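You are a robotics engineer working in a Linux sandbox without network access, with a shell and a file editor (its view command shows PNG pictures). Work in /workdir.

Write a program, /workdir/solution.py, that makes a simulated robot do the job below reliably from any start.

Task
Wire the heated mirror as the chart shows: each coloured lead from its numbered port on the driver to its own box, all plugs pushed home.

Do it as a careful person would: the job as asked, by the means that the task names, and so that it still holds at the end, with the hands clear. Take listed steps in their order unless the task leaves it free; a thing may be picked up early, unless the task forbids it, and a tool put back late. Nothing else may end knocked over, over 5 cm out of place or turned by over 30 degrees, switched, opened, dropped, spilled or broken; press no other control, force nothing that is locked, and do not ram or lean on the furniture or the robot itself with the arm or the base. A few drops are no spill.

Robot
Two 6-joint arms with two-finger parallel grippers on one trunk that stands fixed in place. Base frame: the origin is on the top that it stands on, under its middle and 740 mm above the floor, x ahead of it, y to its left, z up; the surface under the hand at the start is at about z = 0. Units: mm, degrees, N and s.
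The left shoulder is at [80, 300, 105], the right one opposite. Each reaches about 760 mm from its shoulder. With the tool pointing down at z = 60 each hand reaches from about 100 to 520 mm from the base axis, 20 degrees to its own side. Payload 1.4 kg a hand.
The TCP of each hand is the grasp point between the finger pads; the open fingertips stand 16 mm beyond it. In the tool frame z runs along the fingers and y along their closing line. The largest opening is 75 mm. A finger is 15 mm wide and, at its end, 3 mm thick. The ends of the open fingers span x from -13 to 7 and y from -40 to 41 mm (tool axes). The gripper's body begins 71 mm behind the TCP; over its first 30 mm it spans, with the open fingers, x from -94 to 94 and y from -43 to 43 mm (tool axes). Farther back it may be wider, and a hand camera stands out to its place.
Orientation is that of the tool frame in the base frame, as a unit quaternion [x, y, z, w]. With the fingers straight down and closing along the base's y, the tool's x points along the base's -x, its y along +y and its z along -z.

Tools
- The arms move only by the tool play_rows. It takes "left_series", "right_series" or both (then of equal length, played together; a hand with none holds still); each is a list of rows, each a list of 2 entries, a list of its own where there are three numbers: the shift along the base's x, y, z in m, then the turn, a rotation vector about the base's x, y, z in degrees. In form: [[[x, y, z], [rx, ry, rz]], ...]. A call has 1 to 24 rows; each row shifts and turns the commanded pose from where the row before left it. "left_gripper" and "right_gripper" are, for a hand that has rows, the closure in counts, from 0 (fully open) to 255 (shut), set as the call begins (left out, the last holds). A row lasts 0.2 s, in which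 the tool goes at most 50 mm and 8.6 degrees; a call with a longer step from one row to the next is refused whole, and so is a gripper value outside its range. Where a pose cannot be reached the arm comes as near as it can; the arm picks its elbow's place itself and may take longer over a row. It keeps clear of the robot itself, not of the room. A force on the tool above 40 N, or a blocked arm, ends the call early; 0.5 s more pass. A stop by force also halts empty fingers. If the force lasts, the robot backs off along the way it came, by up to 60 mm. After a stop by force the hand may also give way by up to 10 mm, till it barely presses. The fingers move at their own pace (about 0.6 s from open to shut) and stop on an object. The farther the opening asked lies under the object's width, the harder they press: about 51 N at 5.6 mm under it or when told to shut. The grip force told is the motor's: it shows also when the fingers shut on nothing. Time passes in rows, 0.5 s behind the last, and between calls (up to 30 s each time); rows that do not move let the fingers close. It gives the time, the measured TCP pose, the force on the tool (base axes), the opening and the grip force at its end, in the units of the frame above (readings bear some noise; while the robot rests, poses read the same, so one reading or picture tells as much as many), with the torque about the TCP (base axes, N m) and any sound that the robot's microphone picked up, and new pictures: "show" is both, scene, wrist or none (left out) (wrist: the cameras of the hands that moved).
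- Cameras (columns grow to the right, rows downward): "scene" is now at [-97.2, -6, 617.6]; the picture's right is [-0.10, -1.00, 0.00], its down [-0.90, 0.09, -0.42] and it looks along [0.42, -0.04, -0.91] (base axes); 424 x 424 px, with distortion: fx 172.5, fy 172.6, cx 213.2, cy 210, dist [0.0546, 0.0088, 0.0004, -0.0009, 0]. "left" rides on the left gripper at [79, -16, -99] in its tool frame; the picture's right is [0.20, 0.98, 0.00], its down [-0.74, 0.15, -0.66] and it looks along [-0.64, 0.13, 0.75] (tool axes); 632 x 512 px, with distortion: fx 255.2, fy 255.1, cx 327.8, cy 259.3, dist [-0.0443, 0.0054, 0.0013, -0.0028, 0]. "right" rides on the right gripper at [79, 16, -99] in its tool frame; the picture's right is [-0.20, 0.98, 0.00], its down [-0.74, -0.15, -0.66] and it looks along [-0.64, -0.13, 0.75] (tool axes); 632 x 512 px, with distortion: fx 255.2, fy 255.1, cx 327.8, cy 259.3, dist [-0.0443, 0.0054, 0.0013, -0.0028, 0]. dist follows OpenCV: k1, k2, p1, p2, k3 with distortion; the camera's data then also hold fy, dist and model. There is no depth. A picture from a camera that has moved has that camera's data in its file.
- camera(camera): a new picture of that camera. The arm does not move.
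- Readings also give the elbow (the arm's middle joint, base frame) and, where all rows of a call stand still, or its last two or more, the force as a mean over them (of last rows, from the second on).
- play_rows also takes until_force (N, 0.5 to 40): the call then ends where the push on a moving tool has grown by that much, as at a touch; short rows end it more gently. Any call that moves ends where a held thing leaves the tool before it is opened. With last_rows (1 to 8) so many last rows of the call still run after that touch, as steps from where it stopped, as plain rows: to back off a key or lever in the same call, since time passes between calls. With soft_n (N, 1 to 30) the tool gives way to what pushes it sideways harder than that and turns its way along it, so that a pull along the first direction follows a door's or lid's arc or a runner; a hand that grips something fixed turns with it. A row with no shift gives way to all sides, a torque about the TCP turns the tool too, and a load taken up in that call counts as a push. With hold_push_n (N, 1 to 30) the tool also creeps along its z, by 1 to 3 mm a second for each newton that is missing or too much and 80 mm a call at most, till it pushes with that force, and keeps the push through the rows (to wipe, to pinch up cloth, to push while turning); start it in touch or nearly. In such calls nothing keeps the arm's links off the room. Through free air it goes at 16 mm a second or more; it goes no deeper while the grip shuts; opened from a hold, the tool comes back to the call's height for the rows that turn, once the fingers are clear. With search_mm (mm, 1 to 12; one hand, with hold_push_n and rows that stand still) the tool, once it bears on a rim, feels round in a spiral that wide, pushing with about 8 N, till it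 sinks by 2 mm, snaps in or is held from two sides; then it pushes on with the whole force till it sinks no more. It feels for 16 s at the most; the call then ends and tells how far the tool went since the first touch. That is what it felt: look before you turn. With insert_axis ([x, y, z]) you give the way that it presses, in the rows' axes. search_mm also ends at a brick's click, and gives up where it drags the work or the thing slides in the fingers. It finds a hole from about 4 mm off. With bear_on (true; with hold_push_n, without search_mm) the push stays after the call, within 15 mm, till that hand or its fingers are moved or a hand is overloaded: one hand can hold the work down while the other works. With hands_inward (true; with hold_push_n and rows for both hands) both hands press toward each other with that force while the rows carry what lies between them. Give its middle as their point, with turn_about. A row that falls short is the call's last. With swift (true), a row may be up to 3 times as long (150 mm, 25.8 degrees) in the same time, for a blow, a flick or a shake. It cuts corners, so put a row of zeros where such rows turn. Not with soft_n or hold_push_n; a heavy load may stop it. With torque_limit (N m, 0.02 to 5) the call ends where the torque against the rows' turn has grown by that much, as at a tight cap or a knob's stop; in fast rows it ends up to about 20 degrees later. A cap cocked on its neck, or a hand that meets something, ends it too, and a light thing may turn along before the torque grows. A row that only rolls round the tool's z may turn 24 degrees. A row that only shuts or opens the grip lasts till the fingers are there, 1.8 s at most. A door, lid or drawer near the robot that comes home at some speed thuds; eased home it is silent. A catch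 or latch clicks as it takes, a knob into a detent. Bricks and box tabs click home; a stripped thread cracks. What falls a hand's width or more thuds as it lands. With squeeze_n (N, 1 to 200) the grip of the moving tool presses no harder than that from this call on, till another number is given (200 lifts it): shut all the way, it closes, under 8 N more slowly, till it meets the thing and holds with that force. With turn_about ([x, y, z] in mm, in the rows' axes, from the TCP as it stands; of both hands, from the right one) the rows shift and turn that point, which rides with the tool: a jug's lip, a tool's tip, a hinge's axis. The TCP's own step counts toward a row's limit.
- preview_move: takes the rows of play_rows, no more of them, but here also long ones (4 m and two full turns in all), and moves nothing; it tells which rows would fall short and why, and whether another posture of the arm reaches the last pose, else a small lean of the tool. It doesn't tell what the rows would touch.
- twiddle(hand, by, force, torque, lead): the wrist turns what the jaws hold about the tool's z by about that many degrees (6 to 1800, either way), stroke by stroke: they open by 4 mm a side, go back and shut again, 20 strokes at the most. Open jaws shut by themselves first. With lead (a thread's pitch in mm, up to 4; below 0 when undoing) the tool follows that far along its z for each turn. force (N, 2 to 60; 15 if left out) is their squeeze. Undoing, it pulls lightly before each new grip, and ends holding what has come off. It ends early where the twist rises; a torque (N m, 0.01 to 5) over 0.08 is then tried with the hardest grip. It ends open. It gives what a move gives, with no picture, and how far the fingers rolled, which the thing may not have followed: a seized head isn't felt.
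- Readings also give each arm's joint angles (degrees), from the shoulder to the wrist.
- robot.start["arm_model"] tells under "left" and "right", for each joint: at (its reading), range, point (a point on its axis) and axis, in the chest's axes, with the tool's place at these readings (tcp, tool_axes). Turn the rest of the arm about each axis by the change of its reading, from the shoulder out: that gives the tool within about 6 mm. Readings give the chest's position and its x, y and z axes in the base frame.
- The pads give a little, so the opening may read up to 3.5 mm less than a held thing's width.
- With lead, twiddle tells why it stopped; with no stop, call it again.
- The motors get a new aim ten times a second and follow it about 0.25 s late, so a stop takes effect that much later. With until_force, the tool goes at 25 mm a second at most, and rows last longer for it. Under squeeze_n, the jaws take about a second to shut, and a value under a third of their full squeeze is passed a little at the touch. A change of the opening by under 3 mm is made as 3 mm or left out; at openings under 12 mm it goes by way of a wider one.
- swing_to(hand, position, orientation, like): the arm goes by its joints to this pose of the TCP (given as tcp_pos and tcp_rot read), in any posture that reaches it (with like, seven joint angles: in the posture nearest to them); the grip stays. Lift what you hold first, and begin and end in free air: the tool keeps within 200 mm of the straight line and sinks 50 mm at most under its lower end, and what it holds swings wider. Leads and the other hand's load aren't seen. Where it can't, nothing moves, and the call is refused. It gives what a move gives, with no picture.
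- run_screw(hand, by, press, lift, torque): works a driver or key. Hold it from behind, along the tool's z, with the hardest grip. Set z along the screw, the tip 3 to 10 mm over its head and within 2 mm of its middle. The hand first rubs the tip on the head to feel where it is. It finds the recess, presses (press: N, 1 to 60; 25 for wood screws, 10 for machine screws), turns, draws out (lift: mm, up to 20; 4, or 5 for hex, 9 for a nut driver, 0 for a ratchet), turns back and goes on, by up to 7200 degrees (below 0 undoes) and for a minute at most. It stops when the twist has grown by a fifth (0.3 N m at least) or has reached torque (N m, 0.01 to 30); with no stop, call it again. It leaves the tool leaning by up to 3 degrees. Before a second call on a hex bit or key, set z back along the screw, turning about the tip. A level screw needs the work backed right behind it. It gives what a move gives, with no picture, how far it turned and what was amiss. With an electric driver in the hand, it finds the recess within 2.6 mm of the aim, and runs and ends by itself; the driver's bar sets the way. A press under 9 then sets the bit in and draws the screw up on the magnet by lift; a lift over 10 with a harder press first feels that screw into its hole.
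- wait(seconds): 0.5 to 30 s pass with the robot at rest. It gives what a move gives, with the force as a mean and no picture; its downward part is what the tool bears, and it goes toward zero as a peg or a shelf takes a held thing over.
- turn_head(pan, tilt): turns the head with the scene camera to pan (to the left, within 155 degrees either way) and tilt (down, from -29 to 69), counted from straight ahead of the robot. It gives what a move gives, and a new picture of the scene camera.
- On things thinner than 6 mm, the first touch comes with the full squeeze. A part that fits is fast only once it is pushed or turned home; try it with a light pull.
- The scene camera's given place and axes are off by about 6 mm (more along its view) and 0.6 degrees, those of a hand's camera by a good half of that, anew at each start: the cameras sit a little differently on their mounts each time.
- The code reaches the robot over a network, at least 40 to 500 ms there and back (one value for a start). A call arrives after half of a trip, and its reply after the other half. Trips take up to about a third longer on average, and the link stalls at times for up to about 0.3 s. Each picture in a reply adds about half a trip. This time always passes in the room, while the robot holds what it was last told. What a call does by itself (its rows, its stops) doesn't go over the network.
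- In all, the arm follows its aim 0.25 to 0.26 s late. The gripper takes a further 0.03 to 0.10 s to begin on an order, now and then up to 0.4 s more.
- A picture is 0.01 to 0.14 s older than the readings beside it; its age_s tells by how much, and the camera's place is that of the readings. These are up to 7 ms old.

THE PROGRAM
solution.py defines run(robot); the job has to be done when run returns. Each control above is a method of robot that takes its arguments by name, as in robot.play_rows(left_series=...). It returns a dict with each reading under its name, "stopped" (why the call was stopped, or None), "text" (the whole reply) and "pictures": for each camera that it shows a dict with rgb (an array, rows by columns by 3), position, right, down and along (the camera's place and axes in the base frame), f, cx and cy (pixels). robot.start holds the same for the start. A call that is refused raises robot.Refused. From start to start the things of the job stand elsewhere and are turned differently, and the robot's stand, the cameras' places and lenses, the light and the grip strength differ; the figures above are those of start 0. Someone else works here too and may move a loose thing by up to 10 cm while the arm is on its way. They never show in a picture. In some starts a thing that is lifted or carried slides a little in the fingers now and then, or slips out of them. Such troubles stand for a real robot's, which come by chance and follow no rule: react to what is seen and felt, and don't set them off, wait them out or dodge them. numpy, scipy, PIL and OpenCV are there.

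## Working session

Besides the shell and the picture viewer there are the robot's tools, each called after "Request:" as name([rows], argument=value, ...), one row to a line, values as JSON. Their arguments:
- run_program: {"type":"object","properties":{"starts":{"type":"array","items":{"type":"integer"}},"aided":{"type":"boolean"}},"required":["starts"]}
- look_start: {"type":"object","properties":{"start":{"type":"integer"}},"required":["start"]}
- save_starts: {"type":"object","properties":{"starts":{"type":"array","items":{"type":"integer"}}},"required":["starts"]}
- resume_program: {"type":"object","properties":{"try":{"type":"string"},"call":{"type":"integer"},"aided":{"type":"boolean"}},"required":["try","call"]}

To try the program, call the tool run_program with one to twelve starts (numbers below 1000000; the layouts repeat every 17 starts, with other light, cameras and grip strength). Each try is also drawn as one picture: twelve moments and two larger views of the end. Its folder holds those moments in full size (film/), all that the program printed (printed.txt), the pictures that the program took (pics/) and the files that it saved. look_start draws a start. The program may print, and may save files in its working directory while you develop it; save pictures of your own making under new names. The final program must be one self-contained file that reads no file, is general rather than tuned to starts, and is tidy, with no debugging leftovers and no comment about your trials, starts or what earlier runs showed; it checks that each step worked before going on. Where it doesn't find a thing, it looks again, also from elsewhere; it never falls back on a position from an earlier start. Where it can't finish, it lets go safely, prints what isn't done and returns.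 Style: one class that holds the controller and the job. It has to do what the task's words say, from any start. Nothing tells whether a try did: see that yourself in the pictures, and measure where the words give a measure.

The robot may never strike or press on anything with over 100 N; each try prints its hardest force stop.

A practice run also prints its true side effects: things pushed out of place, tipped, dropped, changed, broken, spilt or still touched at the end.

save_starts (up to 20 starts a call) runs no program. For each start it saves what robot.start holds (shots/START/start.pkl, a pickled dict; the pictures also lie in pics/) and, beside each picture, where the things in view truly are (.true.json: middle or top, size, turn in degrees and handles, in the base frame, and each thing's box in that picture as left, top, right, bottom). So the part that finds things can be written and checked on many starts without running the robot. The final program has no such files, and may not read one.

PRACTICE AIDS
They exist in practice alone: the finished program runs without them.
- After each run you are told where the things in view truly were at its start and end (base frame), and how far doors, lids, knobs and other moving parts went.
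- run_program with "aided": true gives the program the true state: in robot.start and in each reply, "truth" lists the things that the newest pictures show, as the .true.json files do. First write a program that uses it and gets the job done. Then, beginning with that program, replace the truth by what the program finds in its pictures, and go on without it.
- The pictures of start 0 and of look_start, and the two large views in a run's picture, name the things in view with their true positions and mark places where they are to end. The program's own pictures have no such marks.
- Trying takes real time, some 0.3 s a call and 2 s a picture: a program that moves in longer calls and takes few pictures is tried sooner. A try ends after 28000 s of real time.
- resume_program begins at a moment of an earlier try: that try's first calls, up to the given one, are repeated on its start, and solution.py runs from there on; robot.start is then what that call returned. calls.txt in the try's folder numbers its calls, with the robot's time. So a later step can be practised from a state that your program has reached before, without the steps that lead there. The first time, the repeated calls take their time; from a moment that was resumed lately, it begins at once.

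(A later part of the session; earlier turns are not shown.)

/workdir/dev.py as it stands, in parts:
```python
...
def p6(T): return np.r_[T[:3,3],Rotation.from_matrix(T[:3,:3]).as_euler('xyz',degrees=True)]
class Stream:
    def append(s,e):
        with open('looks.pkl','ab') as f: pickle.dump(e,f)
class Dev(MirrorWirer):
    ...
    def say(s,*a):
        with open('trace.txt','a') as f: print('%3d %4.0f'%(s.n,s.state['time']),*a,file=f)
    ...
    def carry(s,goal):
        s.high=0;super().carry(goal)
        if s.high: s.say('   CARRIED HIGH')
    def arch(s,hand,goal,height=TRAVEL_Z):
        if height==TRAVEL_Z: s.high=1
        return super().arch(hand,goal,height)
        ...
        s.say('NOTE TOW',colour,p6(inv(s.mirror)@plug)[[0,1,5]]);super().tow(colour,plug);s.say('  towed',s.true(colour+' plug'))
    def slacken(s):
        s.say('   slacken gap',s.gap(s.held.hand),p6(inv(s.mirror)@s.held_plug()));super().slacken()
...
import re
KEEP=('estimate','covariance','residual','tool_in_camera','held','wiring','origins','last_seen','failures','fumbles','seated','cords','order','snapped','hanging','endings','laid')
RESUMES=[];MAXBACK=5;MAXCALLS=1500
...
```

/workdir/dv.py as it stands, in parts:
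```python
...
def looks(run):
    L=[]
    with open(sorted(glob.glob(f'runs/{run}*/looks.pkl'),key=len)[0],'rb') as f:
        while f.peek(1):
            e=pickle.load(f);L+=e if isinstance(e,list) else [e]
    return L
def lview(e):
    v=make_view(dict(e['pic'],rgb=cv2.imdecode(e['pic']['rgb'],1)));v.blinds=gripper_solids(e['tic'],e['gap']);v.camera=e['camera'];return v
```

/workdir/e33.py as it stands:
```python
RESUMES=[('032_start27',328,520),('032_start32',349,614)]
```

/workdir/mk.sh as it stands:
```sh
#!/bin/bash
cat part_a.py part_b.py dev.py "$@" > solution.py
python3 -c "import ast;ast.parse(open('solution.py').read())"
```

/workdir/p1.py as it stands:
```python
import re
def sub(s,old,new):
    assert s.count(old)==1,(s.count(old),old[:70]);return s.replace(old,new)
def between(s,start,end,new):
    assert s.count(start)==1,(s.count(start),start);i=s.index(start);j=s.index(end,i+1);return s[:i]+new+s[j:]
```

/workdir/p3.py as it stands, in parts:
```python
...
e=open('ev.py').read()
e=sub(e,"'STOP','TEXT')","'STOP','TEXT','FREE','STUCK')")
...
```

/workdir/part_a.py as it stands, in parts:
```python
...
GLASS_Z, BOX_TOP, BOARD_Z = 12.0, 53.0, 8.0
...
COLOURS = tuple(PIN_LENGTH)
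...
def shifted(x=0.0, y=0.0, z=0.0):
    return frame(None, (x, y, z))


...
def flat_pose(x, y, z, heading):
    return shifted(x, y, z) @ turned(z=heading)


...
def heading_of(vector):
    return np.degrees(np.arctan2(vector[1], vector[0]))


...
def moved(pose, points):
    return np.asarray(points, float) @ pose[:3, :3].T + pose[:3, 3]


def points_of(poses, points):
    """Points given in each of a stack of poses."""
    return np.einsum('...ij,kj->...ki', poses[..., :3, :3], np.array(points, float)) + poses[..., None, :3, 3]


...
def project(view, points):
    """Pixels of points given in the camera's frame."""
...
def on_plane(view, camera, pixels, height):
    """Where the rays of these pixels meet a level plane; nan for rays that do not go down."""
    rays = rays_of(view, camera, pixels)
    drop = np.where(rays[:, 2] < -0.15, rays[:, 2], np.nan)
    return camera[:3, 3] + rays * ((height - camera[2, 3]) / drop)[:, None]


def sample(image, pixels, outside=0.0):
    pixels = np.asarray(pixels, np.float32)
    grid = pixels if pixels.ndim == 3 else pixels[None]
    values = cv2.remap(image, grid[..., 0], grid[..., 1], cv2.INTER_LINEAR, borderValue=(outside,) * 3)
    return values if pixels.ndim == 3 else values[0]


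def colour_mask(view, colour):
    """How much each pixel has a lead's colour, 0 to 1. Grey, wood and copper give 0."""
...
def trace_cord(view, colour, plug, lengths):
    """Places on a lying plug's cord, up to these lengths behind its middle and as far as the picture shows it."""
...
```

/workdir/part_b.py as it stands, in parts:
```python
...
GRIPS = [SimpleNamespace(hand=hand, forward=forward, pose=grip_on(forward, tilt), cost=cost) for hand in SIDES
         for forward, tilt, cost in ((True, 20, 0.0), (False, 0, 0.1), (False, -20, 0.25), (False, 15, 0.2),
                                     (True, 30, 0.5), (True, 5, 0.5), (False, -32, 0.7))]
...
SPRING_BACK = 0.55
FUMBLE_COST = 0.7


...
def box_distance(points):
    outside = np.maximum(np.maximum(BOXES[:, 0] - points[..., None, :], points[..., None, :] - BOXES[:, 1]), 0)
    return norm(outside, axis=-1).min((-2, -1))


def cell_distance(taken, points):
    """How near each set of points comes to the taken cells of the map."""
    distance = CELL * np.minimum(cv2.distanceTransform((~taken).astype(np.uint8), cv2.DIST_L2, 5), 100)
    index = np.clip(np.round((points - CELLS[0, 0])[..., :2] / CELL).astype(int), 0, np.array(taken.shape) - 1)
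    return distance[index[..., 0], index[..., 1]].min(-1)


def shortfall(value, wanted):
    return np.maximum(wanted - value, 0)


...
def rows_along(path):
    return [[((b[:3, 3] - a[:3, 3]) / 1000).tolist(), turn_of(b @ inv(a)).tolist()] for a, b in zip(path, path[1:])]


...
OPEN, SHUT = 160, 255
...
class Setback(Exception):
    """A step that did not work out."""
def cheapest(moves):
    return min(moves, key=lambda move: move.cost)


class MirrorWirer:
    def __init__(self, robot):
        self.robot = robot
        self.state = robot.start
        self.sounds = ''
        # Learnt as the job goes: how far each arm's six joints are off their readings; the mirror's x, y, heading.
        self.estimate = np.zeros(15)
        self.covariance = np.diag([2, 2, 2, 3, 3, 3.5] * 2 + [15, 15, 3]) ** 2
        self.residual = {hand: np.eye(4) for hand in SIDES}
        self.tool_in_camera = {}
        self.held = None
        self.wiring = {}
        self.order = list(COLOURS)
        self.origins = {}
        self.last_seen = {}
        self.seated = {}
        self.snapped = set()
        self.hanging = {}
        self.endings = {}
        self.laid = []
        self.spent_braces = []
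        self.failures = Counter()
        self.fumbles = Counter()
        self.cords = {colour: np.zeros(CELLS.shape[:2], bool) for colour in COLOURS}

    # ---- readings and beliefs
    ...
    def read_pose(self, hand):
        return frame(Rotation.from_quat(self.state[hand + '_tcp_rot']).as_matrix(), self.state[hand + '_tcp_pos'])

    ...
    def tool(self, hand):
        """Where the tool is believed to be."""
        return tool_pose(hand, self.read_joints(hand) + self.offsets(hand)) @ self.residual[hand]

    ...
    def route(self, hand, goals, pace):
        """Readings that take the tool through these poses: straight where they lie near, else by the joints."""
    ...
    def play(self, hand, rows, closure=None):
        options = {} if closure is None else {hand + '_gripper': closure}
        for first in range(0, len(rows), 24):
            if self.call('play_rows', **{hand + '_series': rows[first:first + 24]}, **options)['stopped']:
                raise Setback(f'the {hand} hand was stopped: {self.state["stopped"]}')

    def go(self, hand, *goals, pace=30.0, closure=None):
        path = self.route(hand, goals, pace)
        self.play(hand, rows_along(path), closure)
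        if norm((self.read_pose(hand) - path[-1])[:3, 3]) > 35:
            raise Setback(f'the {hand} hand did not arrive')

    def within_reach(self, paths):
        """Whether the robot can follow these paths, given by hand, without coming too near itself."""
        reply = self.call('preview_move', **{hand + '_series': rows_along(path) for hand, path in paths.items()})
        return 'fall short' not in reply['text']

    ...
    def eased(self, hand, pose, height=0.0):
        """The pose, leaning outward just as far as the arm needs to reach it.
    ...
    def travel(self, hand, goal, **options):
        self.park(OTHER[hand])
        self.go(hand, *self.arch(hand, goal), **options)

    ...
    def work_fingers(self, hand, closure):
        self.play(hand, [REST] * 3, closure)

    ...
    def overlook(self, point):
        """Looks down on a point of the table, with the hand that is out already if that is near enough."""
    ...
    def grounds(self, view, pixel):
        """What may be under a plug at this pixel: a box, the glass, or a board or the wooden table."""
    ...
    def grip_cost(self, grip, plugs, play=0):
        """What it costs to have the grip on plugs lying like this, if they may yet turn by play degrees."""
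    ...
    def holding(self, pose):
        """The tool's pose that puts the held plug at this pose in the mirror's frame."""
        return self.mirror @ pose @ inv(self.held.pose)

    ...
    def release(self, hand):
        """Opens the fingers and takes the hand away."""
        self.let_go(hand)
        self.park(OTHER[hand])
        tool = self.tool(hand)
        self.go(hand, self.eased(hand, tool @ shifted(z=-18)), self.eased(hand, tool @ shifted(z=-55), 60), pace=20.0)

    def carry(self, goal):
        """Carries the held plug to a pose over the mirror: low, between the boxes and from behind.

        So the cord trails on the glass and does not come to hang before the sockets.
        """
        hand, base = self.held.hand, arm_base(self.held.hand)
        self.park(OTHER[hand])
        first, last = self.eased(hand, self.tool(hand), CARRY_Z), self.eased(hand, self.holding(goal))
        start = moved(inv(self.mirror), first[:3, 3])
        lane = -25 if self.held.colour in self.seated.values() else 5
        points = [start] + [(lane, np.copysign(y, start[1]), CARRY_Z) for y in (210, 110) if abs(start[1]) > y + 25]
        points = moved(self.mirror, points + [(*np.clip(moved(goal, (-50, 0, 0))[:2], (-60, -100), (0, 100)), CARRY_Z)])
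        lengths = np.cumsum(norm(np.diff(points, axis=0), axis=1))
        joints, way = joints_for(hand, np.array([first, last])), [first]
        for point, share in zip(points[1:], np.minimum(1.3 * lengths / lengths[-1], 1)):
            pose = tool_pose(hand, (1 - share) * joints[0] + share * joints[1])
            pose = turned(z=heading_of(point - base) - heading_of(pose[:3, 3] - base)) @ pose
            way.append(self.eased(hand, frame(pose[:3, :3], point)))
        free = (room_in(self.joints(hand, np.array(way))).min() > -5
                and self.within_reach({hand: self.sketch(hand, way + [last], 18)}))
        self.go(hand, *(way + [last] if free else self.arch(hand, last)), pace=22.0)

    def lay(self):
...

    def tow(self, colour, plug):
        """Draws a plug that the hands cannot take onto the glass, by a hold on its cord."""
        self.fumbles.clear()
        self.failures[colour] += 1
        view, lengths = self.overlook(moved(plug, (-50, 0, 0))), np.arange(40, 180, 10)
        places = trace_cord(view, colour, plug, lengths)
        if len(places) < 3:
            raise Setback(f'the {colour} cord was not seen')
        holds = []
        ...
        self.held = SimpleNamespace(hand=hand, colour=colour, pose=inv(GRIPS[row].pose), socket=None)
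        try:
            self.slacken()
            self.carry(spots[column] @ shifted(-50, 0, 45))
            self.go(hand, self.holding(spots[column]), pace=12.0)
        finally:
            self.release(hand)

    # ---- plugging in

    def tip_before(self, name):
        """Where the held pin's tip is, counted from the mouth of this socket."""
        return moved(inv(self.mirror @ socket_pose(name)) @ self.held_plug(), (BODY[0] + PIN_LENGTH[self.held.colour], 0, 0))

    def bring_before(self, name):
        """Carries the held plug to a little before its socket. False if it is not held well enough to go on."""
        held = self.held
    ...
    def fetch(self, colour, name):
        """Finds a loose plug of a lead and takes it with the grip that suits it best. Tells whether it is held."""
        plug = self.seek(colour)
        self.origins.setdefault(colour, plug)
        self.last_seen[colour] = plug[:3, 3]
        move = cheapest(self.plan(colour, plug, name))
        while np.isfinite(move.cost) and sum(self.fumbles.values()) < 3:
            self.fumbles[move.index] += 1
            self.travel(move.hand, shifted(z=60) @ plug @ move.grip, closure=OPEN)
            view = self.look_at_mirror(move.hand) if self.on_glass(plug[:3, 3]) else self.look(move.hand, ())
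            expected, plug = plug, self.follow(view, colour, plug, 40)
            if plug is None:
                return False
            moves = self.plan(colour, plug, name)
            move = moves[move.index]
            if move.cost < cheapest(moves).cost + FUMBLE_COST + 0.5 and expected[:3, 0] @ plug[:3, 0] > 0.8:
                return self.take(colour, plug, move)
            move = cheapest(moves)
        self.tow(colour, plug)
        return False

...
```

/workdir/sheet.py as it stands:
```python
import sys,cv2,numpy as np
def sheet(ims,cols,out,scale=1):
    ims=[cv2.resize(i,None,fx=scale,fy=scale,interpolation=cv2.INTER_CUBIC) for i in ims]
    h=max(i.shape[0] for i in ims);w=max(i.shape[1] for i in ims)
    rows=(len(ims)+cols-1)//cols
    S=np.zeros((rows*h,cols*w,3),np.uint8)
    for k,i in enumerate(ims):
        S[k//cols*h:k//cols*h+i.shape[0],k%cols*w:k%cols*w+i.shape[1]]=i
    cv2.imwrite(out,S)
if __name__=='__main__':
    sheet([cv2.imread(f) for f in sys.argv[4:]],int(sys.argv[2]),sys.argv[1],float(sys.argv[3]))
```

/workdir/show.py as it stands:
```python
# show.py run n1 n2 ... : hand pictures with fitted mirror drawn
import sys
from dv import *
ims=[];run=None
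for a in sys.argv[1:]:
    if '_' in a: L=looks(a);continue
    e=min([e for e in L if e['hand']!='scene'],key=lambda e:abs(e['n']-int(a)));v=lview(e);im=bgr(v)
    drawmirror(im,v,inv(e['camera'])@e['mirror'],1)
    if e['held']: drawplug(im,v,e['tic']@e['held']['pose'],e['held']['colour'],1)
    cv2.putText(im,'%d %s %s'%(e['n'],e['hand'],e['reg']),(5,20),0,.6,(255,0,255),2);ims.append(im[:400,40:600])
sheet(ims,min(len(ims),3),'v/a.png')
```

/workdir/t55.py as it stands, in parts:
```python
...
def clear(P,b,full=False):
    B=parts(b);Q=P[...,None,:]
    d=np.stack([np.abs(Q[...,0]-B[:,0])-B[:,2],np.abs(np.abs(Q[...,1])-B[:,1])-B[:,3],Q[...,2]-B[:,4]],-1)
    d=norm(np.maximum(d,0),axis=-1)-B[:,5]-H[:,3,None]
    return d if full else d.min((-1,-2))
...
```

View /workdir/runs/035_start27/film.png

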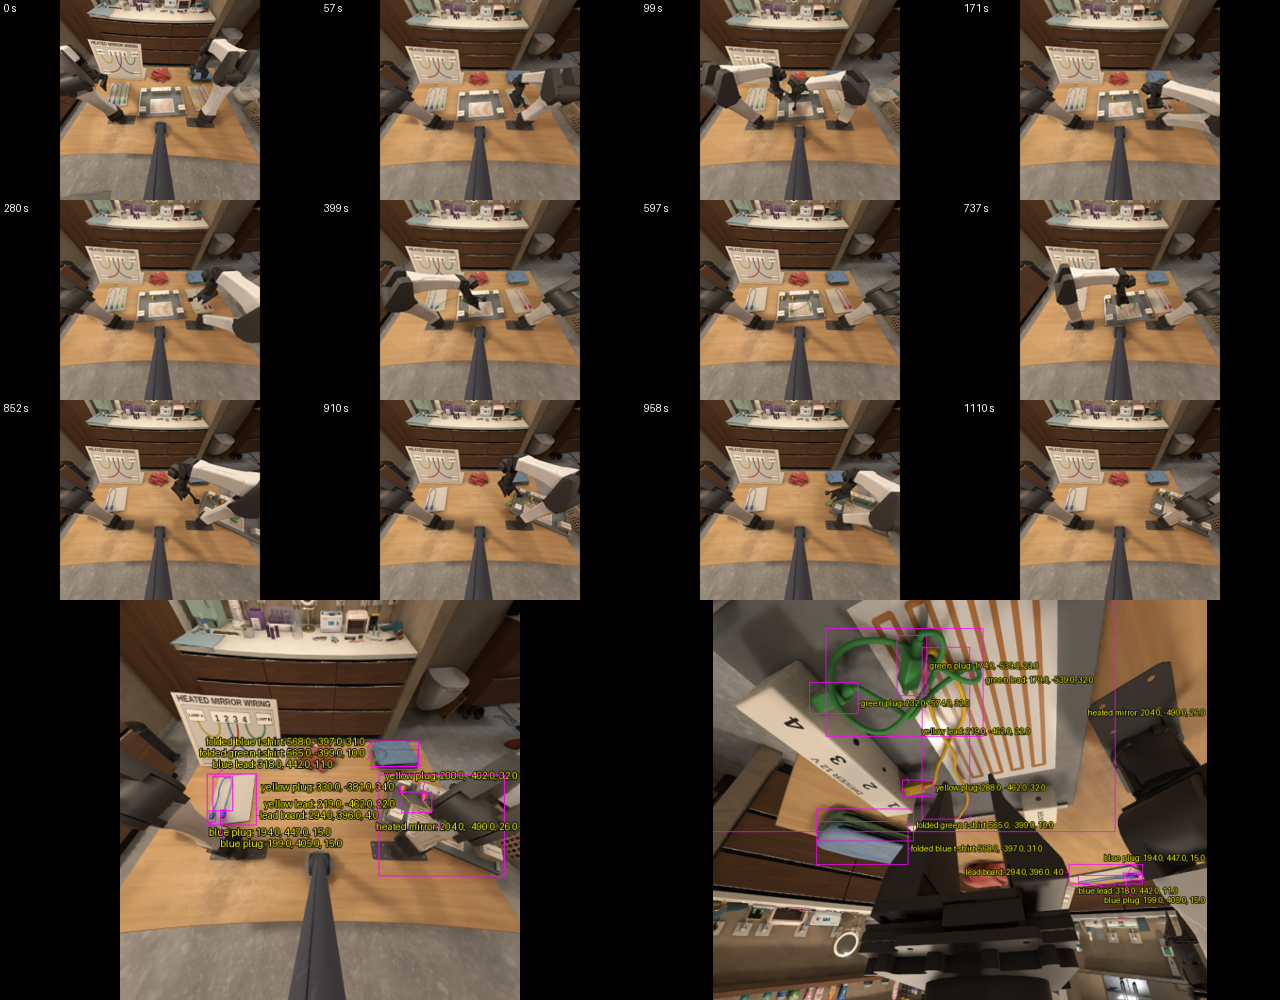

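```bash
cd /workdir && python3 show.py 035_start27 362 379 392 399 403 405 454 && python3 ev.py 035_start27 && sed -n 60,130p runs/035_start27/trace.txt | grep -v " look " | cut -c1-200
```

```text
328 gre>LAMPB @(-43,279,80) NOTE TOW green [-43.4 278.8 80.5]
373 gre>LAMPB @(-62,73,82) LOST
383 gre>LAMPB @(-63,74,81) LAY l1(-20,-15,-132) SETBACK the left hand did not arrive LAY l1(-20,-15,-132) TEXT
410 gre>LAMPB @(-13,55,-174) LOST
456 gre>LAMPB @(-13,55,-169) LAY r0(10,-150,-48) SETBACK the right hand did not arrive LAY r0(10,-150,-48) TEXT TEXT TEXT
516 gre>LAMPB TEXT SETBACK the right hand did not arrive
518 gre>LAMPB @(-203,-439,-127) INS r3/10 FAILED LAY r3(10,-150,-72)
556 gre>LAMPB @(-10,-165,-82) SETBACK the fingers did not close on the green plug
   ... x1
585 gre>LAMPB @(-71,215,-40) NOTE TOW green [-69.5 214.5 -43.3]
602 gre>LAMPB @(-74,216,-37) NOTE TOW green [-73.6 216.3 -36.6]
620 gre>LAMPB @(-92,207,-4) NOTE TOW green [-92.2 207. -4.1]
638 gre>LAMPB @(-22,-5,-86) NOTE TOW green [-21.8 -5.1 -85.7] TEXT TEXT SETBACK the right hand did not arrive CRASH ^^^^^^^^^^^^^^^^^^^^^^^^ | RuntimeError: too many setbacks | END 3 real 1251 s cpu 137
464  746  endings LAMP B [7.3 7.2 7.7 7.2 inf 5.5 inf 0.8 inf inf inf 1.4 1.3 inf] [-30 -30 -42 -30   0 -30   0  10   0   0   0   0   0   0] calls 8
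491  794   seek green calls 27 [ -12.9   54.8   21.    -1.7 -169. ] [(193, -10, 21, -72.0, 90)]
491  794  plan green LAMP B from [ -12.9   54.8 -169. ] [2.8 3.4 3.6 3.7 inf 3.8 inf inf 2.2 2.6 2.6 inf inf inf] 8 [  10. -150.  -48.]
495  809    plug [ 197.2   -8.1   21.     0.    -2.7 -161.7] [(193, -10, 21, -72.0, 90)]
495  809  plan green LAMP B from [ -12.6   55.3 -172.3] [2.8 3.4 3.6 3.7 inf 3.9 inf inf 2.9 2.6 2.4 inf inf inf] 10 [  10. -150.  -60.]
497  814    plug [ 197.3   -8.    20.6    0.     0.6 -161.5] [(193, -10, 21, -72.0, 90)]
506  820   took right 8 gap 12.2 calls 9  [-4.2  0.  -6.2]
506  820    slacken gap 12.2 [ -14.7   51.2   20.6    0.3    0.6 -172.8]
506  820 LAY green right 8 [  10. -150.  -48.]
509  826 SETBACK the right hand did not arrive
509  826 LAY green right 8 [  10. -150.  -48.]
512  828    at [-49.7  50.6  40.5   7.7 -20.3  -2.8] true [-49.2  52.3  38.5] 87 held [ -1.6  -0.2  -1.6 -24.6] INSECURE [-4.8  0.2 -3.5] 
514  833 TEXT ['right hand out of reach, approached as far as the arm can: row 3 (row 3: joint 4 at its end (1 is at the shoulder); short by 10.0 mm and 0.0 degrees)']
515  836 TEXT ['right hand out of reach, approached as far as the arm can: row 10 (row 10: joint 4 at its end (1 is at the shoulder); short by 7.0 mm and 3.0 degrees)']
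516  837 TEXT ['right hand out of reach, approached as far as the arm can: row 4 (row 4: joint 4 at its end (1 is at the shoulder); short by 7.0 mm and 3.0 degrees)']
516  837 ADVANCE green LAMP B
517  841 HEARD thud, thud, thud, thud
517  841 TEXT ['right hand out of reach, approached as far as the arm can: row 19 (row 19: joint 4 at its end (1 is at the shoulder); short by 12.0 mm and 7.0 degrees)']
517  841 SETBACK the right hand did not arrive
518  843 ADVANCE green LAMP B
521  843  endings LAMP B [6.9 7.3 6.6 7.7 inf 6.5 inf 0.8 inf inf inf 1.4 1.2 inf] [-42 -30 -20 -30   0 -42   0  10   0   0   0   0   0   0] calls 3
528  859   seek green calls 7 [-203.4 -438.6   15.9    4.2 -126.8] [(97, -559, 20, -26.0, 78)]
528  859  plan green LAMP B from [-203.4 -438.6 -126.8] [inf inf inf inf inf inf inf 0.8 inf inf inf 1.9 1.7 inf] 7 END lean 10
530  866    plug [ 100.8 -563.9   16.3    0.   -12.7 -113.4] [(97, -559, 20, -26.0, 78)]
530  866  plan green LAMP B from [-202.3 -437.3 -123.2] [inf inf inf inf inf inf inf 1.5 inf inf inf 1.9 1.7 inf] 7 END lean 10
532  872    plug [  99.9 -568.1   16.7    0.   -14.9 -111.7] [(95, -560, 20, -26.0, 80)]
541  879   took right 7 gap 12.2 calls 9  [ 3.4  0.  -1.1]
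541  879    slacken gap 12.2 [-196.7 -445.6   16.9    1.8  -14.9 -121.4]
542  880 INSERT green right 7 LAMP B lean 10 mirror [226.1 -98.6   9.7] [(166, -555, 26, -119.0, 1)]
547  890    at [-53.5 -18.8  33.1   2.2  25.3  -1.5] true [-112.7  376.8   34. ] 65 held [ 1.4 -0.1  3.3 18.1] INSECURE [ 1.7  0.3 -3.1] NOREG
547  890 FAILED LAMP B [226.1 -98.6   9.7]
547  890 LAY green right 7 [  10. -150.  -72.]
551  897    at [-25.2   5.7  56.   -0.7  -9.5   5.7] true [-416.3   43.3   55.5] 94 held [ 1.2 -0.5  2.9 13. ] INSECURE [ 1.7  0.7 -2.7] NOREG
553  898    at [-20.   15.   15.1   3.5   4.   -0.7] true [-418.7   53.    14.5] 84 held [ 2.   0.1  3.2 18.9] INSECURE [ 1.4  0.1 -3.2] NOREG
556  903 ADVANCE green LAMP B
560  910   seek green calls 4 [ -10.2 -164.8   21.4  -16.2  -81.5] [(235, -263, 11, 17.0, 109)]
560  910  plan green LAMP B from [ -10.2 -164.8  -81.5] [2.7 inf inf inf 3.4 inf inf 1.4 2.6 2.9 3.1 inf 1.7 3.8] 7 END lean 10
563  924    plug [ 240.4 -254.6   19.8    0.    -8.5  -73.7] [(235, -263, 11, 17.0, 109)]
563  924  plan green LAMP B from [ -12.4 -156.1  -83.4] [2.9 inf inf inf 3.4 inf inf 2.  2.6 2.9 3.1 inf 1.7 3.8] 12 END lean 0
```

View /workdir/v/a.png

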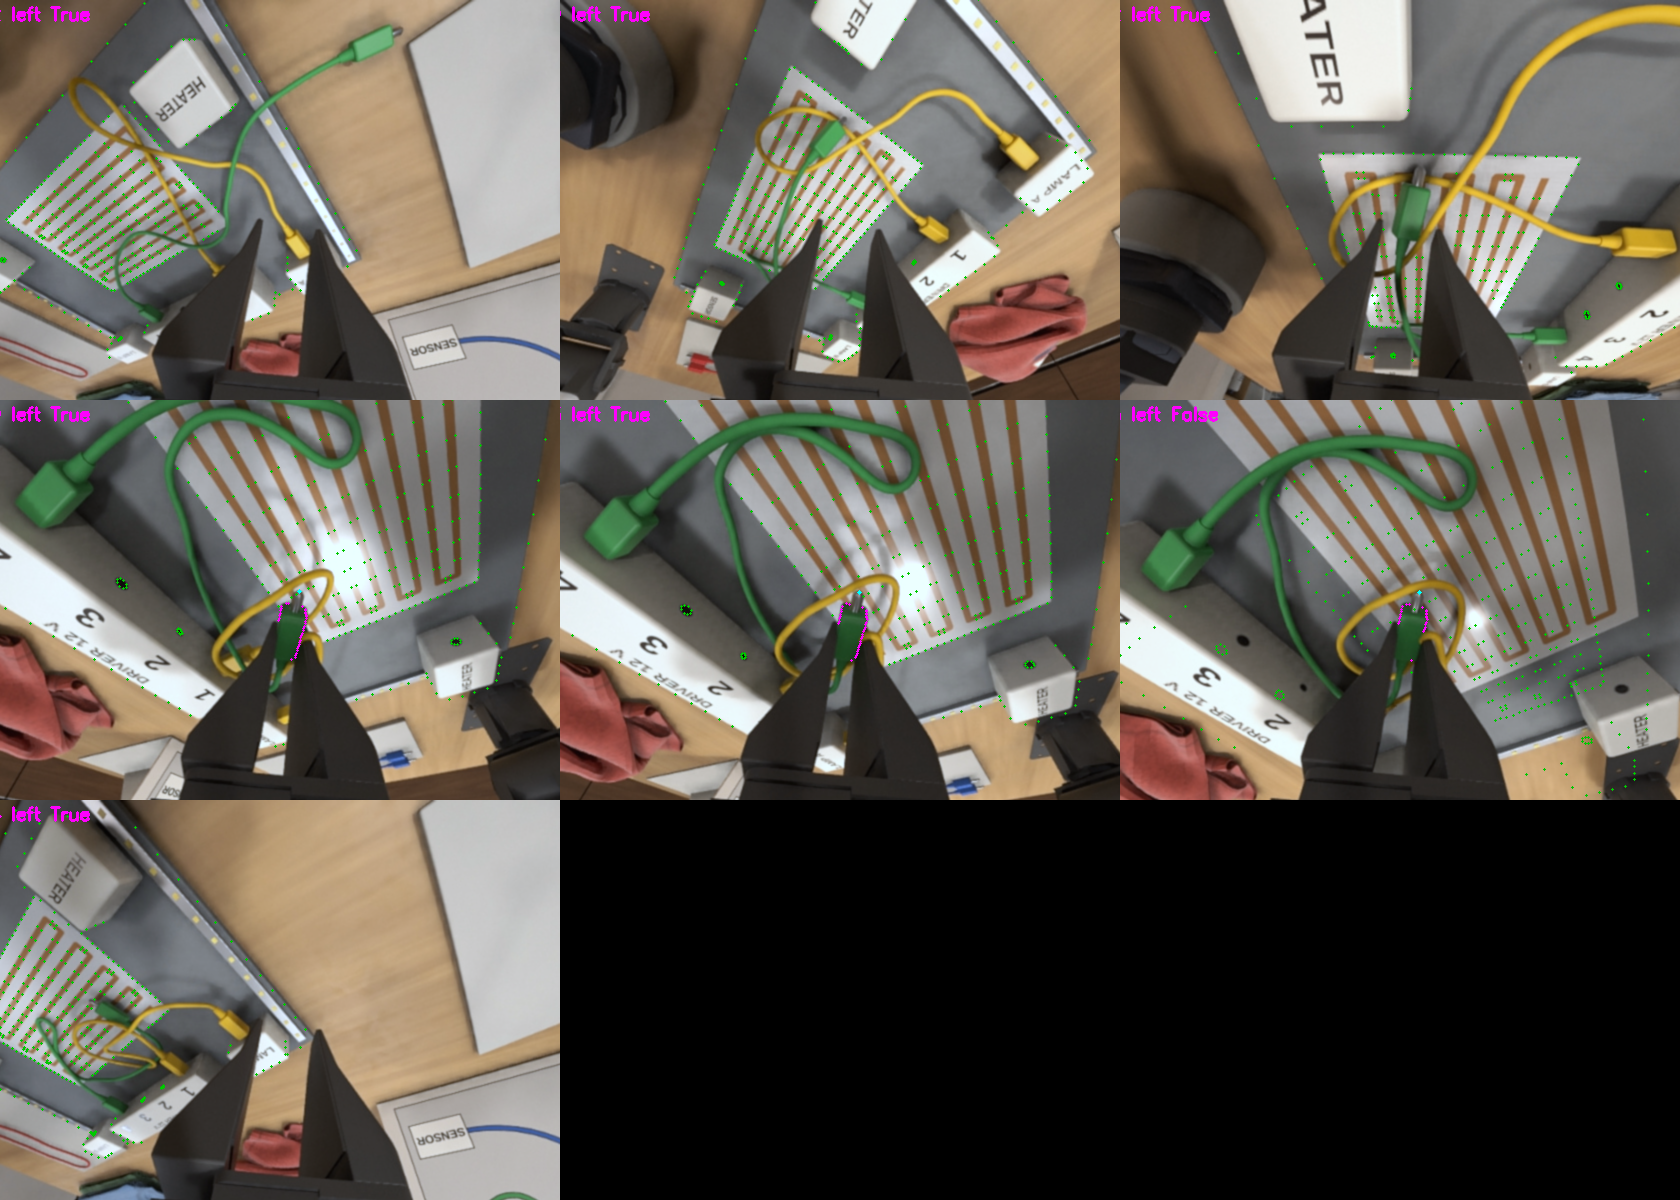

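```bash
cd /workdir && python3 show.py 035_start27 497 505 512 528 && sed -n 506,522p runs/035_start27/calls.txt | cut -c1-160; grep -n "^ *5[01][0-9] " runs/035_start27/trace.txt | grep look | cut -c1-200
```

```text
506 819.8 s play_rows
507 819.9 s preview_move
508 825.4 s play_rows
509 826.4 s play_rows
510 826.5 s preview_move
511 828.5 s play_rows
512 828.6 s camera
513 831.9 s play_rows
514 833.0 s play_rows
515 835.6 s play_rows
516 837.0 s play_rows
517 841.3 s play_rows
518 842.9 s play_rows
519 843.9 s preview_move
520 843.9 s preview_move
521 844.2 s preview_move
522 848.5 s play_rows
80:501  816     look r 266 0.87  corr [0.1 0.2 0.6 0.1 0.  0.1] F [0.5, 1.2, 2.5] gap 27.8
81:503  817     look r 268 0.87  corr [ 0.4  1.   0.3 -0.2 -0.1 -0.2] F [2.5, 3.2, 2.1] gap 27.8
82:505  818     look r 275 0.87  corr [ 0.2 -0.5  0.1  0.1  0.1  0.1] F [4.9, 7.8, 0.2] gap 27.8
88:512  828     look r 164 0.75  corr [ 0.6 -0.8 -0.9  1.7 -1.1 -0. ] F [0.8, 17.1, -5.3] gap 12.2
```

View /workdir/v/a.png

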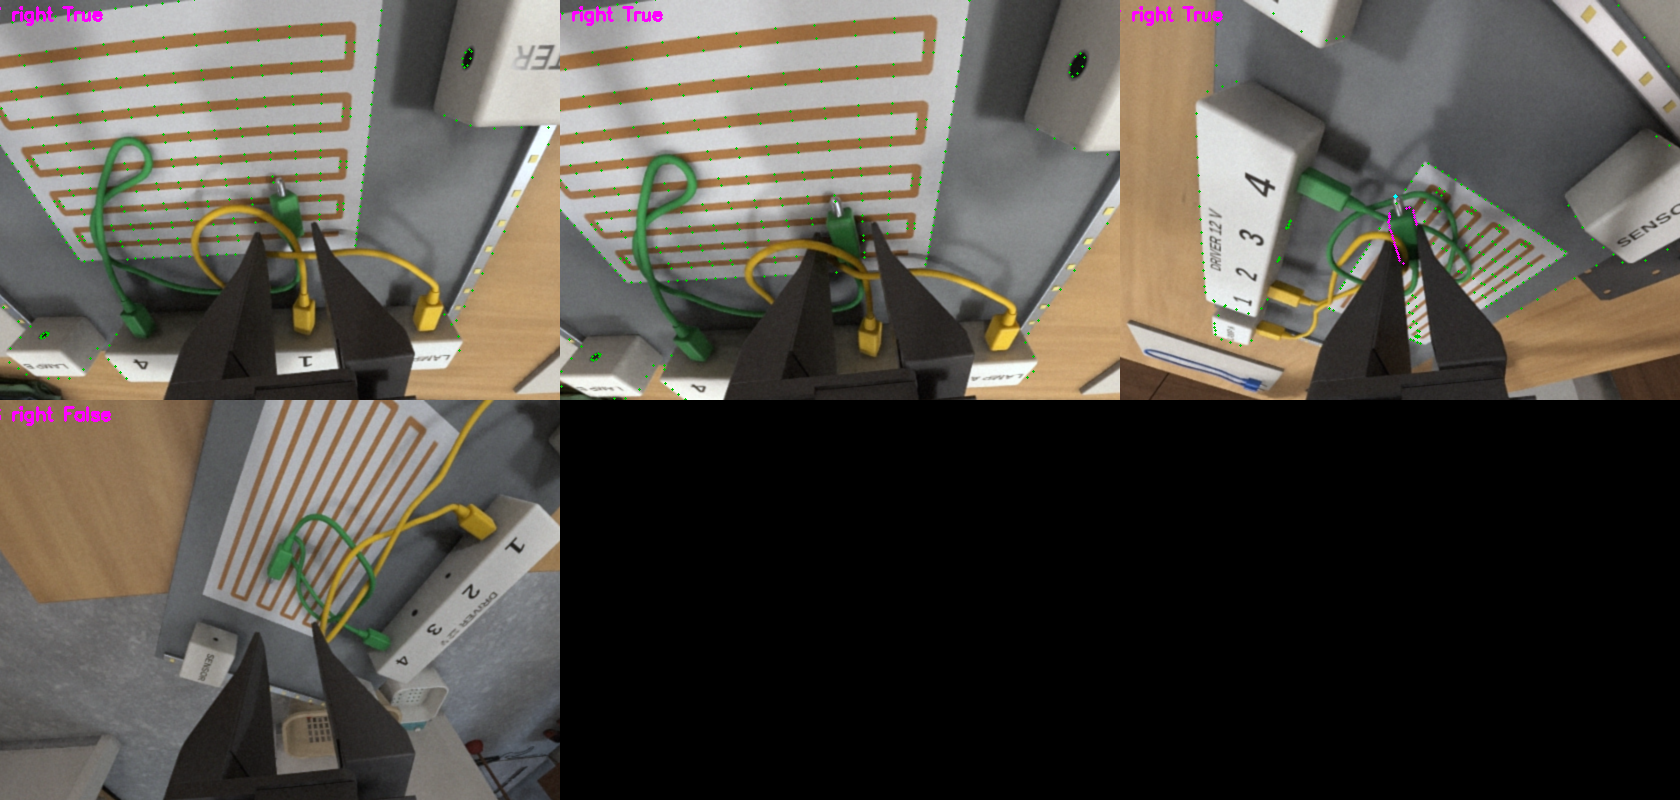

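```bash
cd /workdir && cat > t63.py <<'E'
from dv import *
import re
out=[]
for run in sorted(glob.glob('runs/032_*')+glob.glob('runs/027_*')+glob.glob('runs/035_*')):
    T=open(run+'/trace.txt').read().split('\n');want=[];last=None
    for l in T:
        m=re.search(r'ADVANCE (\w+)',l)
        if m: c=m.group(1)
        m=re.match(r' *(\d+) +\d+ +plug \[([^\]]*)\]',l)
        if m: last=(int(m.group(1)),c,np.array(m.group(2).split(),float))
        if ' took ' in l and 'REGRIP' not in l and last: want.append(last);last=None
    if not want: continue
    L={e['n']:e for e in looks(run[5:]) if e['hand']!='scene'}
    for n,c,p in want:
        v=lview(L[n]);pose=flat_pose(*p[:3],p[5]);m=np.max([colour_mask(v,o) for o in COLOURS if o!=c],0)>0.5
        m=cv2.erode(m.astype(np.uint8),np.ones((3,3)));px=np.argwhere(m)[:,::-1]
        d=99
        if len(px):
            q=moved(inv(pose),on_plane(v,v.camera,px,p[2]));q=q[np.isfinite(q[:,0])]
            if len(q): d=np.hypot(np.maximum(np.abs(q[:,0])-20,0),q[:,1]).min()
        out.append((d,run[5:],n))
out.sort();print(len(out),[(round(d),r,n) for d,r,n in out[:30]])
E
python3 t63.py
```

```text
321 [(0, '027_start4', 619), (0, '027_start6', 638), (0, '027_start16', 724), (0, '035_start27', 497), (0, '027_start16', 689), (2, '035_start27', 392), (3, '027_start4', 304), (3, '032_start19', 578), (4, '032_start23', 447), (5, '032_start32', 123), (5, '032_start25', 591), (5, '027_start4', 640), (6, '032_start25', 362), (6, '032_start31', 571), (7, '032_start28', 578), (7, '032_start23', 525), (7, '027_start0', 366), (7, '027_start6', 232), (8, '027_start3', 471), (8, '032_start21', 437), (10, '027_start7', 583), (10, '027_start5', 314), (12, '032_start26', 336), (13, '032_start26', 529), (14, '032_start19', 407), (15, '032_start23',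 466), (16, '032_start23', 594), (16, '027_start16', 624), (16, '027_start5', 538), (17, '032_start31', 346)]
```

```bash
cd /workdir && python3 - <<'E'
from p1 import *
s=open('part_b.py').read()
s=sub(s,'''    def within_reach(self, paths):''','''    def haul(self, hand, goals):
        """Goes through these poses in short stretches. If something holds the hand back, it returns the way it came."""
        path = self.route(hand, goals, 22.0)
        for first in range(0, len(path) - 1, 3):
            passed = path[:first + 4]
            self.play(hand, rows_along(passed[first:]))
            if norm((self.read_pose(hand) - passed[-1])[:3, 3]) > 25:
                self.play(hand, rows_along(passed[::-1]))
                return False
        return True

    def within_reach(self, paths):''')
s=sub(s,'''        self.go(hand, *(way + [last] if free else self.arch(hand, last)), pace=22.0)
''','''        if not self.haul(hand, way + [last] if free else self.arch(hand, last)):
            self.release(hand)
            self.go(hand, self.eased(hand, self.tool(hand), 220))
            self.fumbles[None] = FUMBLES_ALLOWED
            raise Setback(f'the {hand} hand was held back, as by a cord')
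''')
s=between(s,"    def tow(self, colour, plug):","    # ---- plugging in",'''    def cord_holds(self, colour, plug):
        """Where a plug's cord can be pinched, how far behind the plug that is, and whether another lead lies there."""
        view, lengths, holds = self.overlook(moved(plug, (-50, 0, 0))), np.arange(40, 180, 10), []
        places = trace_cord(view, colour, plug, lengths)
        others = np.max([colour_mask(view, other) for other in COLOURS if other != colour], axis=0)
        others = cv2.dilate(others, np.ones((35, 35)))
        for before, place, after, length in zip(places, places[1:], places[2:], lengths[1:]):
            pixel = project(view, moved(inv(view.camera), (*place, BOARD_Z)))
            pose = flat_pose(*place, self.grounds(view, pixel)[-1][0] + 2, heading_of(after - before))
            holds.append(SimpleNamespace(pose=pose, length=length, crowded=sample(others, [pixel])[0]))
        return holds

    def plan_tow(self, colour, plug):
        """The best grip on a plug's cord, and the spot to bring it to so that the plug lands clear of other cords."""
        outward = np.sign(moved(inv(self.mirror), plug[:3, 3])[1])
        spots = np.array([flat_pose(x, outward * y, GLASS_Z + 7, -90 * outward)
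                          for x in (-40, -20, 0) for y in range(-170, 51, 20)])
        others = np.any([self.cords[other] for other in COLOURS if other != colour], axis=0)
        laying = [self.grip_cost(grip, self.mirror @ spots) for grip in GRIPS]
        wanted, moves = (70, 120, 95)[self.tows % 3], []
        for hold in self.cord_holds(colour, plug):
            body = points_of(spots, [(x - hold.length, 0, 0) for x in (-20, 10, 40)])
            landing = (0.04 * shortfall(cell_distance(others, body), 60) + 0.05 * shortfall(box_distance(body), 50)
                       + 0.002 * np.abs(outward * body[:, 1, 1] - 60))
            for grip, costs in zip(GRIPS, laying + landing):
                cost = self.grip_cost(grip, hold.pose) + 2 * hold.crowded + 0.02 * abs(hold.length - wanted)
                moves.append(SimpleNamespace(hand=grip.hand, grip=grip.pose, hold=hold.pose,
                                             spot=spots[costs.argmin()], cost=cost + costs.min()))
        if not moves or np.isinf(cheapest(moves).cost):
            raise Setback(f'no hand can take the {colour} plug or its cord')
        return cheapest(moves)

    def tow(self, colour, plug):
        """Draws a plug that the hands cannot take to a free part of the glass, by a hold on its cord."""
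        self.fumbles.clear()
        move = self.plan_tow(colour, plug)
        self.tows += 1
        self.travel(move.hand, shifted(z=30) @ move.hold @ move.grip, closure=OPEN)
        for _ in range(2):
            self.go(move.hand, move.hold @ move.grip, pace=8.0)
        self.work_fingers(move.hand, SHUT)
        self.held = SimpleNamespace(hand=move.hand, colour=colour, move=move, pose=inv(move.grip), socket=None)
        self.slacken()
        self.carry(move.spot @ shifted(-50, 0, 45))
        self.go(move.hand, self.holding(move.spot), pace=12.0)
        self.release(move.hand)
        self.last_seen[colour] = moved(self.mirror @ move.spot, (-move.length, 0, 0))

''')
s=sub(s,"SimpleNamespace(hand=grip.hand, grip=grip.pose, hold=hold.pose,\n","SimpleNamespace(hand=grip.hand, grip=grip.pose, hold=hold.pose, length=hold.length,\n")
s=sub(s,"FUMBLE_COST = 0.7\n","# What a grip costs more for each time it came to nothing, and how many such times it takes till the cord is used.\nFUMBLE_COST, FUMBLES_ALLOWED = 0.7, 3\n")
s=sub(s,"sum(self.fumbles.values()) < 3:","sum(self.fumbles.values()) < FUMBLES_ALLOWED:")
s=sub(s,"        self.fumbles = Counter()\n","        self.fumbles = Counter()\n        self.tows = 0\n")
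open('part_b.py','w').write(s)

s=open('dev.py').read()
s=sub(s,"    def slacken(s):","""    def play(s,hand,rows,closure=None):
        super().play(hand,rows,closure)
        if getattr(s,'hp',None) is not None: s.hp=s.hp+np.sum([r[0] for r in rows],0)*1000;s.lags.append(norm(s.read_pose(hand)[:3,3]-s.hp))
    def haul(s,hand,goals):
        s.hp=s.read_pose(hand)[:3,3];s.lags=[]
        try: r=super().haul(hand,goals)
        finally: s.hp=None
        s.say('   haul','ok' if r else 'SNAG',len(s.lags),'maxlag %.0f'%max(s.lags));return r
    def plan_tow(s,colour,plug):
        m=super().plan_tow(colour,plug);s.say('   towplan',m.hand,'len',m.length,'cost %.1f'%m.cost,p6(inv(s.mirror)@m.hold)[[0,1,2,5]],p6(m.spot)[[0,1,5]]);return m
    def slacken(s):""")
s=sub(s,"'endings','laid')","'endings','laid','tows')")
open('dev.py','w').write(s)
E
./mk.sh e33.py
```

```text
(no output)
```

Request:
resume_program(try="032_start27", call=328, aided=true)

```text
start 27: the program ran to its end; ended at 1140 s after 527 calls; force stops 0; side effects: none; picture: runs/036_start27/film.png
truly, at the start (base frame, mm): yellow lead middle [315.0, -308.0, 11.0]; yellow plug middle [192.0, -306.0, 15.0], turned -81.0 degrees; yellow plug middle [198.0, -347.0, 15.0], turned -81.0 degrees; blue lead middle [318.0, 442.0, 11.0]; blue plug middle [194.0, 447.0, 15.0], turned -83.0 degrees; blue plug middle [199.0, 405.0, 15.0], turned -83.0 degrees; red lead middle [328.0, -391.0, 11.0]; green lead middle [329.0, 359.0, 11.0]; green plug middle [207.0, 364.0, 15.0], turned -83.0 degrees; green plug middle [212.0, 322.0, 15.0], turned -83.0 degrees; lead board middle [294.0, 396.0, 4.0], turned -83.0 degrees; cable board middle [291.0, -354.0, 4.0], turned -81.0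 degrees; folded blue t-shirt middle [568.0, -397.0, 31.0], turned 1.0 degrees; folded green t-shirt middle [565.0, -399.0, 10.0], turned -1.0 degrees; wiring chart middle [575.0, 400.0, 133.0], turned -91.0 degrees; heated mirror middle [233.0, -2.0, 27.0], turned -85.0 degrees
truly, at the end (base frame, mm): yellow lead middle [177.0, 102.0, 29.0]; yellow plug middle [291.0, 67.0, 34.0], turned 95.0 degrees; yellow plug middle [284.0, 158.0, 33.0], turned -55.0 degrees; blue lead middle [160.0, 13.0, 31.0]; blue plug middle [159.0, -127.0, 34.0], turned 5.0 degrees; blue plug middle [297.0, 25.0, 34.0], turned 95.0 degrees; red lead middle [149.0, -30.0, 21.0]; red plug middle [298.0, -17.0, 34.0], turned 95.0 degrees; red plug middle [138.0, 106.0, 34.0], turned -177.0 degrees; green lead middle [193.0, -107.0, 22.0]; green plug middle [312.0, -150.0, 34.0], turned 94.0 degrees; green plug middle [302.0, -59.0, 34.0], turned 96.0 degrees; lead board middle [294.0, 396.0, 4.0], turned -82.0 degrees; cable board middle [291.0, -354.0, 4.0], turned -81.0 degrees
All plugs are home.
```

```bash
cd /workdir && python3 ev.py 036_start27; grep -h "haul\|towplan\|towed" runs/036_start27/trace.txt | cut -c1-150; grep -c "HEARD.*snap" runs/036_start27/trace.txt
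```

```text
328 gre>LAMPB @(-43,278,80) NOTE TOW green [-43.3 278.4 80.5]
376 gre>LAMPB @(-105,-27,159) LAY r0(10,-150,-36)
404 gre>LAMPB @(8,-148,-63) INS r3/0 p14 p20 SEATED
446 red>3 @(-69,-386,-176) LAY r0(-80,15,132)
487 red>3 @(-78,10,101) INS r3/10 p14 SEATED
525 red>HEATER @(-62,-391,-89) LAY r0(-50,30,132)
585 red>HEATER @(-50,28,88) INS r3/-30 p14 SEATED
622 blu>2 @(0,415,-178) LAY l1(-95,-30,-144)
669 blu>2 @(-93,-29,-110) INS l0/0 p14 p20 p26 SEATED
711 blu>SENSOR @(-4,371,83) LAY l1(-80,0,-144)
773 blu>SENSOR @(-83,-1,-101) INS r2/-20 p14 SEATED INSPECT -0.9 0.4 -1.1 -0.7 -0.8 -0.7 1.5 -0.3 SETBACK None END 8 real 1525 s cpu 134
362  557    towplan left len 50 cost 5.5 [-49.4 228.7   4.  -90.5] [-40. -50. -90.]
373  571    haul ok 5 maxlag 4
376  576   towed [(131, -38, 21, -107.0, 90), (302, -59, 34, 95.0, 90)]
398  615    haul ok 11 maxlag 5
421  651    haul ok 7 maxlag 4
481  720    haul ok 8 maxlag 4
504  754    haul ok 7 maxlag 2
579  823    haul ok 11 maxlag 5
601  854    haul ok 4 maxlag 7
663  921    haul ok 9 maxlag 3
686  956    haul ok 7 maxlag 4
767 1037    haul ok 10 maxlag 4
789 1078    haul ok 4 maxlag 4
5
```

Request:
resume_program(try="032_start32", call=349, aided=true)

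```text
start 32: the program ran to its end; ended at 1566 s after 457 calls; force stops 0; side effects: none; picture: runs/037_start32/film.png
truly, at the start (base frame, mm): yellow lead middle [325.0, -349.0, 11.0]; yellow plug middle [221.0, -285.0, 15.0], turned -112.0 degrees; yellow plug middle [205.0, -324.0, 15.0], turned -112.0 degrees; blue lead middle [326.0, 508.0, 11.0]; blue plug middle [218.0, 570.0, 15.0], turned -110.0 degrees; blue plug middle [204.0, 531.0, 15.0], turned -110.0 degrees; red lead middle [294.0, -427.0, 11.0]; green lead middle [298.0, 429.0, 11.0]; green plug middle [191.0, 490.0, 15.0], turned -110.0 degrees; cable board middle [282.0, -377.0, 4.0], turned -112.0 degrees; wiring chart middle [561.0, 408.0, 133.0], turned -90.0 degrees; folded blue t-shirt middle [568.0, -347.0, 31.0], turned 1.0 degrees; folded green t-shirt middle [565.0, -349.0, 10.0], turned -1.0 degrees; lead board middle [284.0, 479.0, 4.0], turned -110.0 degrees; heated mirror middle [281.0, 29.0, 27.0], turned -89.0 degrees; small red t-shirt middle [562.0, 60.0, 22.0], its own corners (two of the hem, then the upper outer ends) [[511.0, 37.0, 3.0], [566.0, 66.0, 2.0], [594.0, -2.0, 1.0], [518.0, 175.0, 2.0]], the middle of its top edge [607.0, 95.0, 2.0], 22% lying open
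truly, at the end (base frame, mm): yellow lead middle [235.0, 211.0, 21.0]; yellow plug middle [349.0, 190.0, 34.0], turned 92.0 degrees; yellow plug middle [348.0, 282.0, 34.0], turned 93.0 degrees; blue lead middle [237.0, 171.0, 24.0]; blue plug middle [206.0, 6.0, 34.0], turned 2.0 degrees; blue plug middle [352.0, 148.0, 34.0], turned 91.0 degrees; red lead middle [294.0, -1.0, 21.0]; red plug middle [351.0, 106.0, 34.0], turned 92.0 degrees; red plug middle [218.0, 21.0, 19.0], turned -163.0 degrees; green lead middle [265.0, 59.0, 23.0]; green plug middle [353.0, 64.0, 34.0], turned -88.0 degrees; green plug middle [357.0, -27.0, 34.0], turned -89.0 degrees; heated mirror middle [287.0, 126.0, 27.0], turned -88.0 degrees; cable board middle [282.0, -377.0, 4.0], turned -112.0 degrees; small red t-shirt middle [562.0, 60.0, 22.0], its own corners (two of the hem, then the upper outer ends) [[511.0, 37.0, 3.0], [566.0, 66.0, 2.0], [594.0, -2.0, 1.0], [518.0, 175.0, 2.0]], the middle of its top edge [607.0, 95.0, 2.0], 22% lying open
Setback: something keeps the fingers from the green plug
Setback: something keeps the fingers from the green plug
Setback: something keeps the fingers from the green plug
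Setback: no hand can take the red plug or its cord
Setback: no hand can take the red plug or its cord
Setback: no hand can take the red plug or its cord
CRASH         ^^^^^^^^^^^^^^^^^^^^^^^^^^^^^^^^^^^^^^^
RuntimeError: too many setbacks
```

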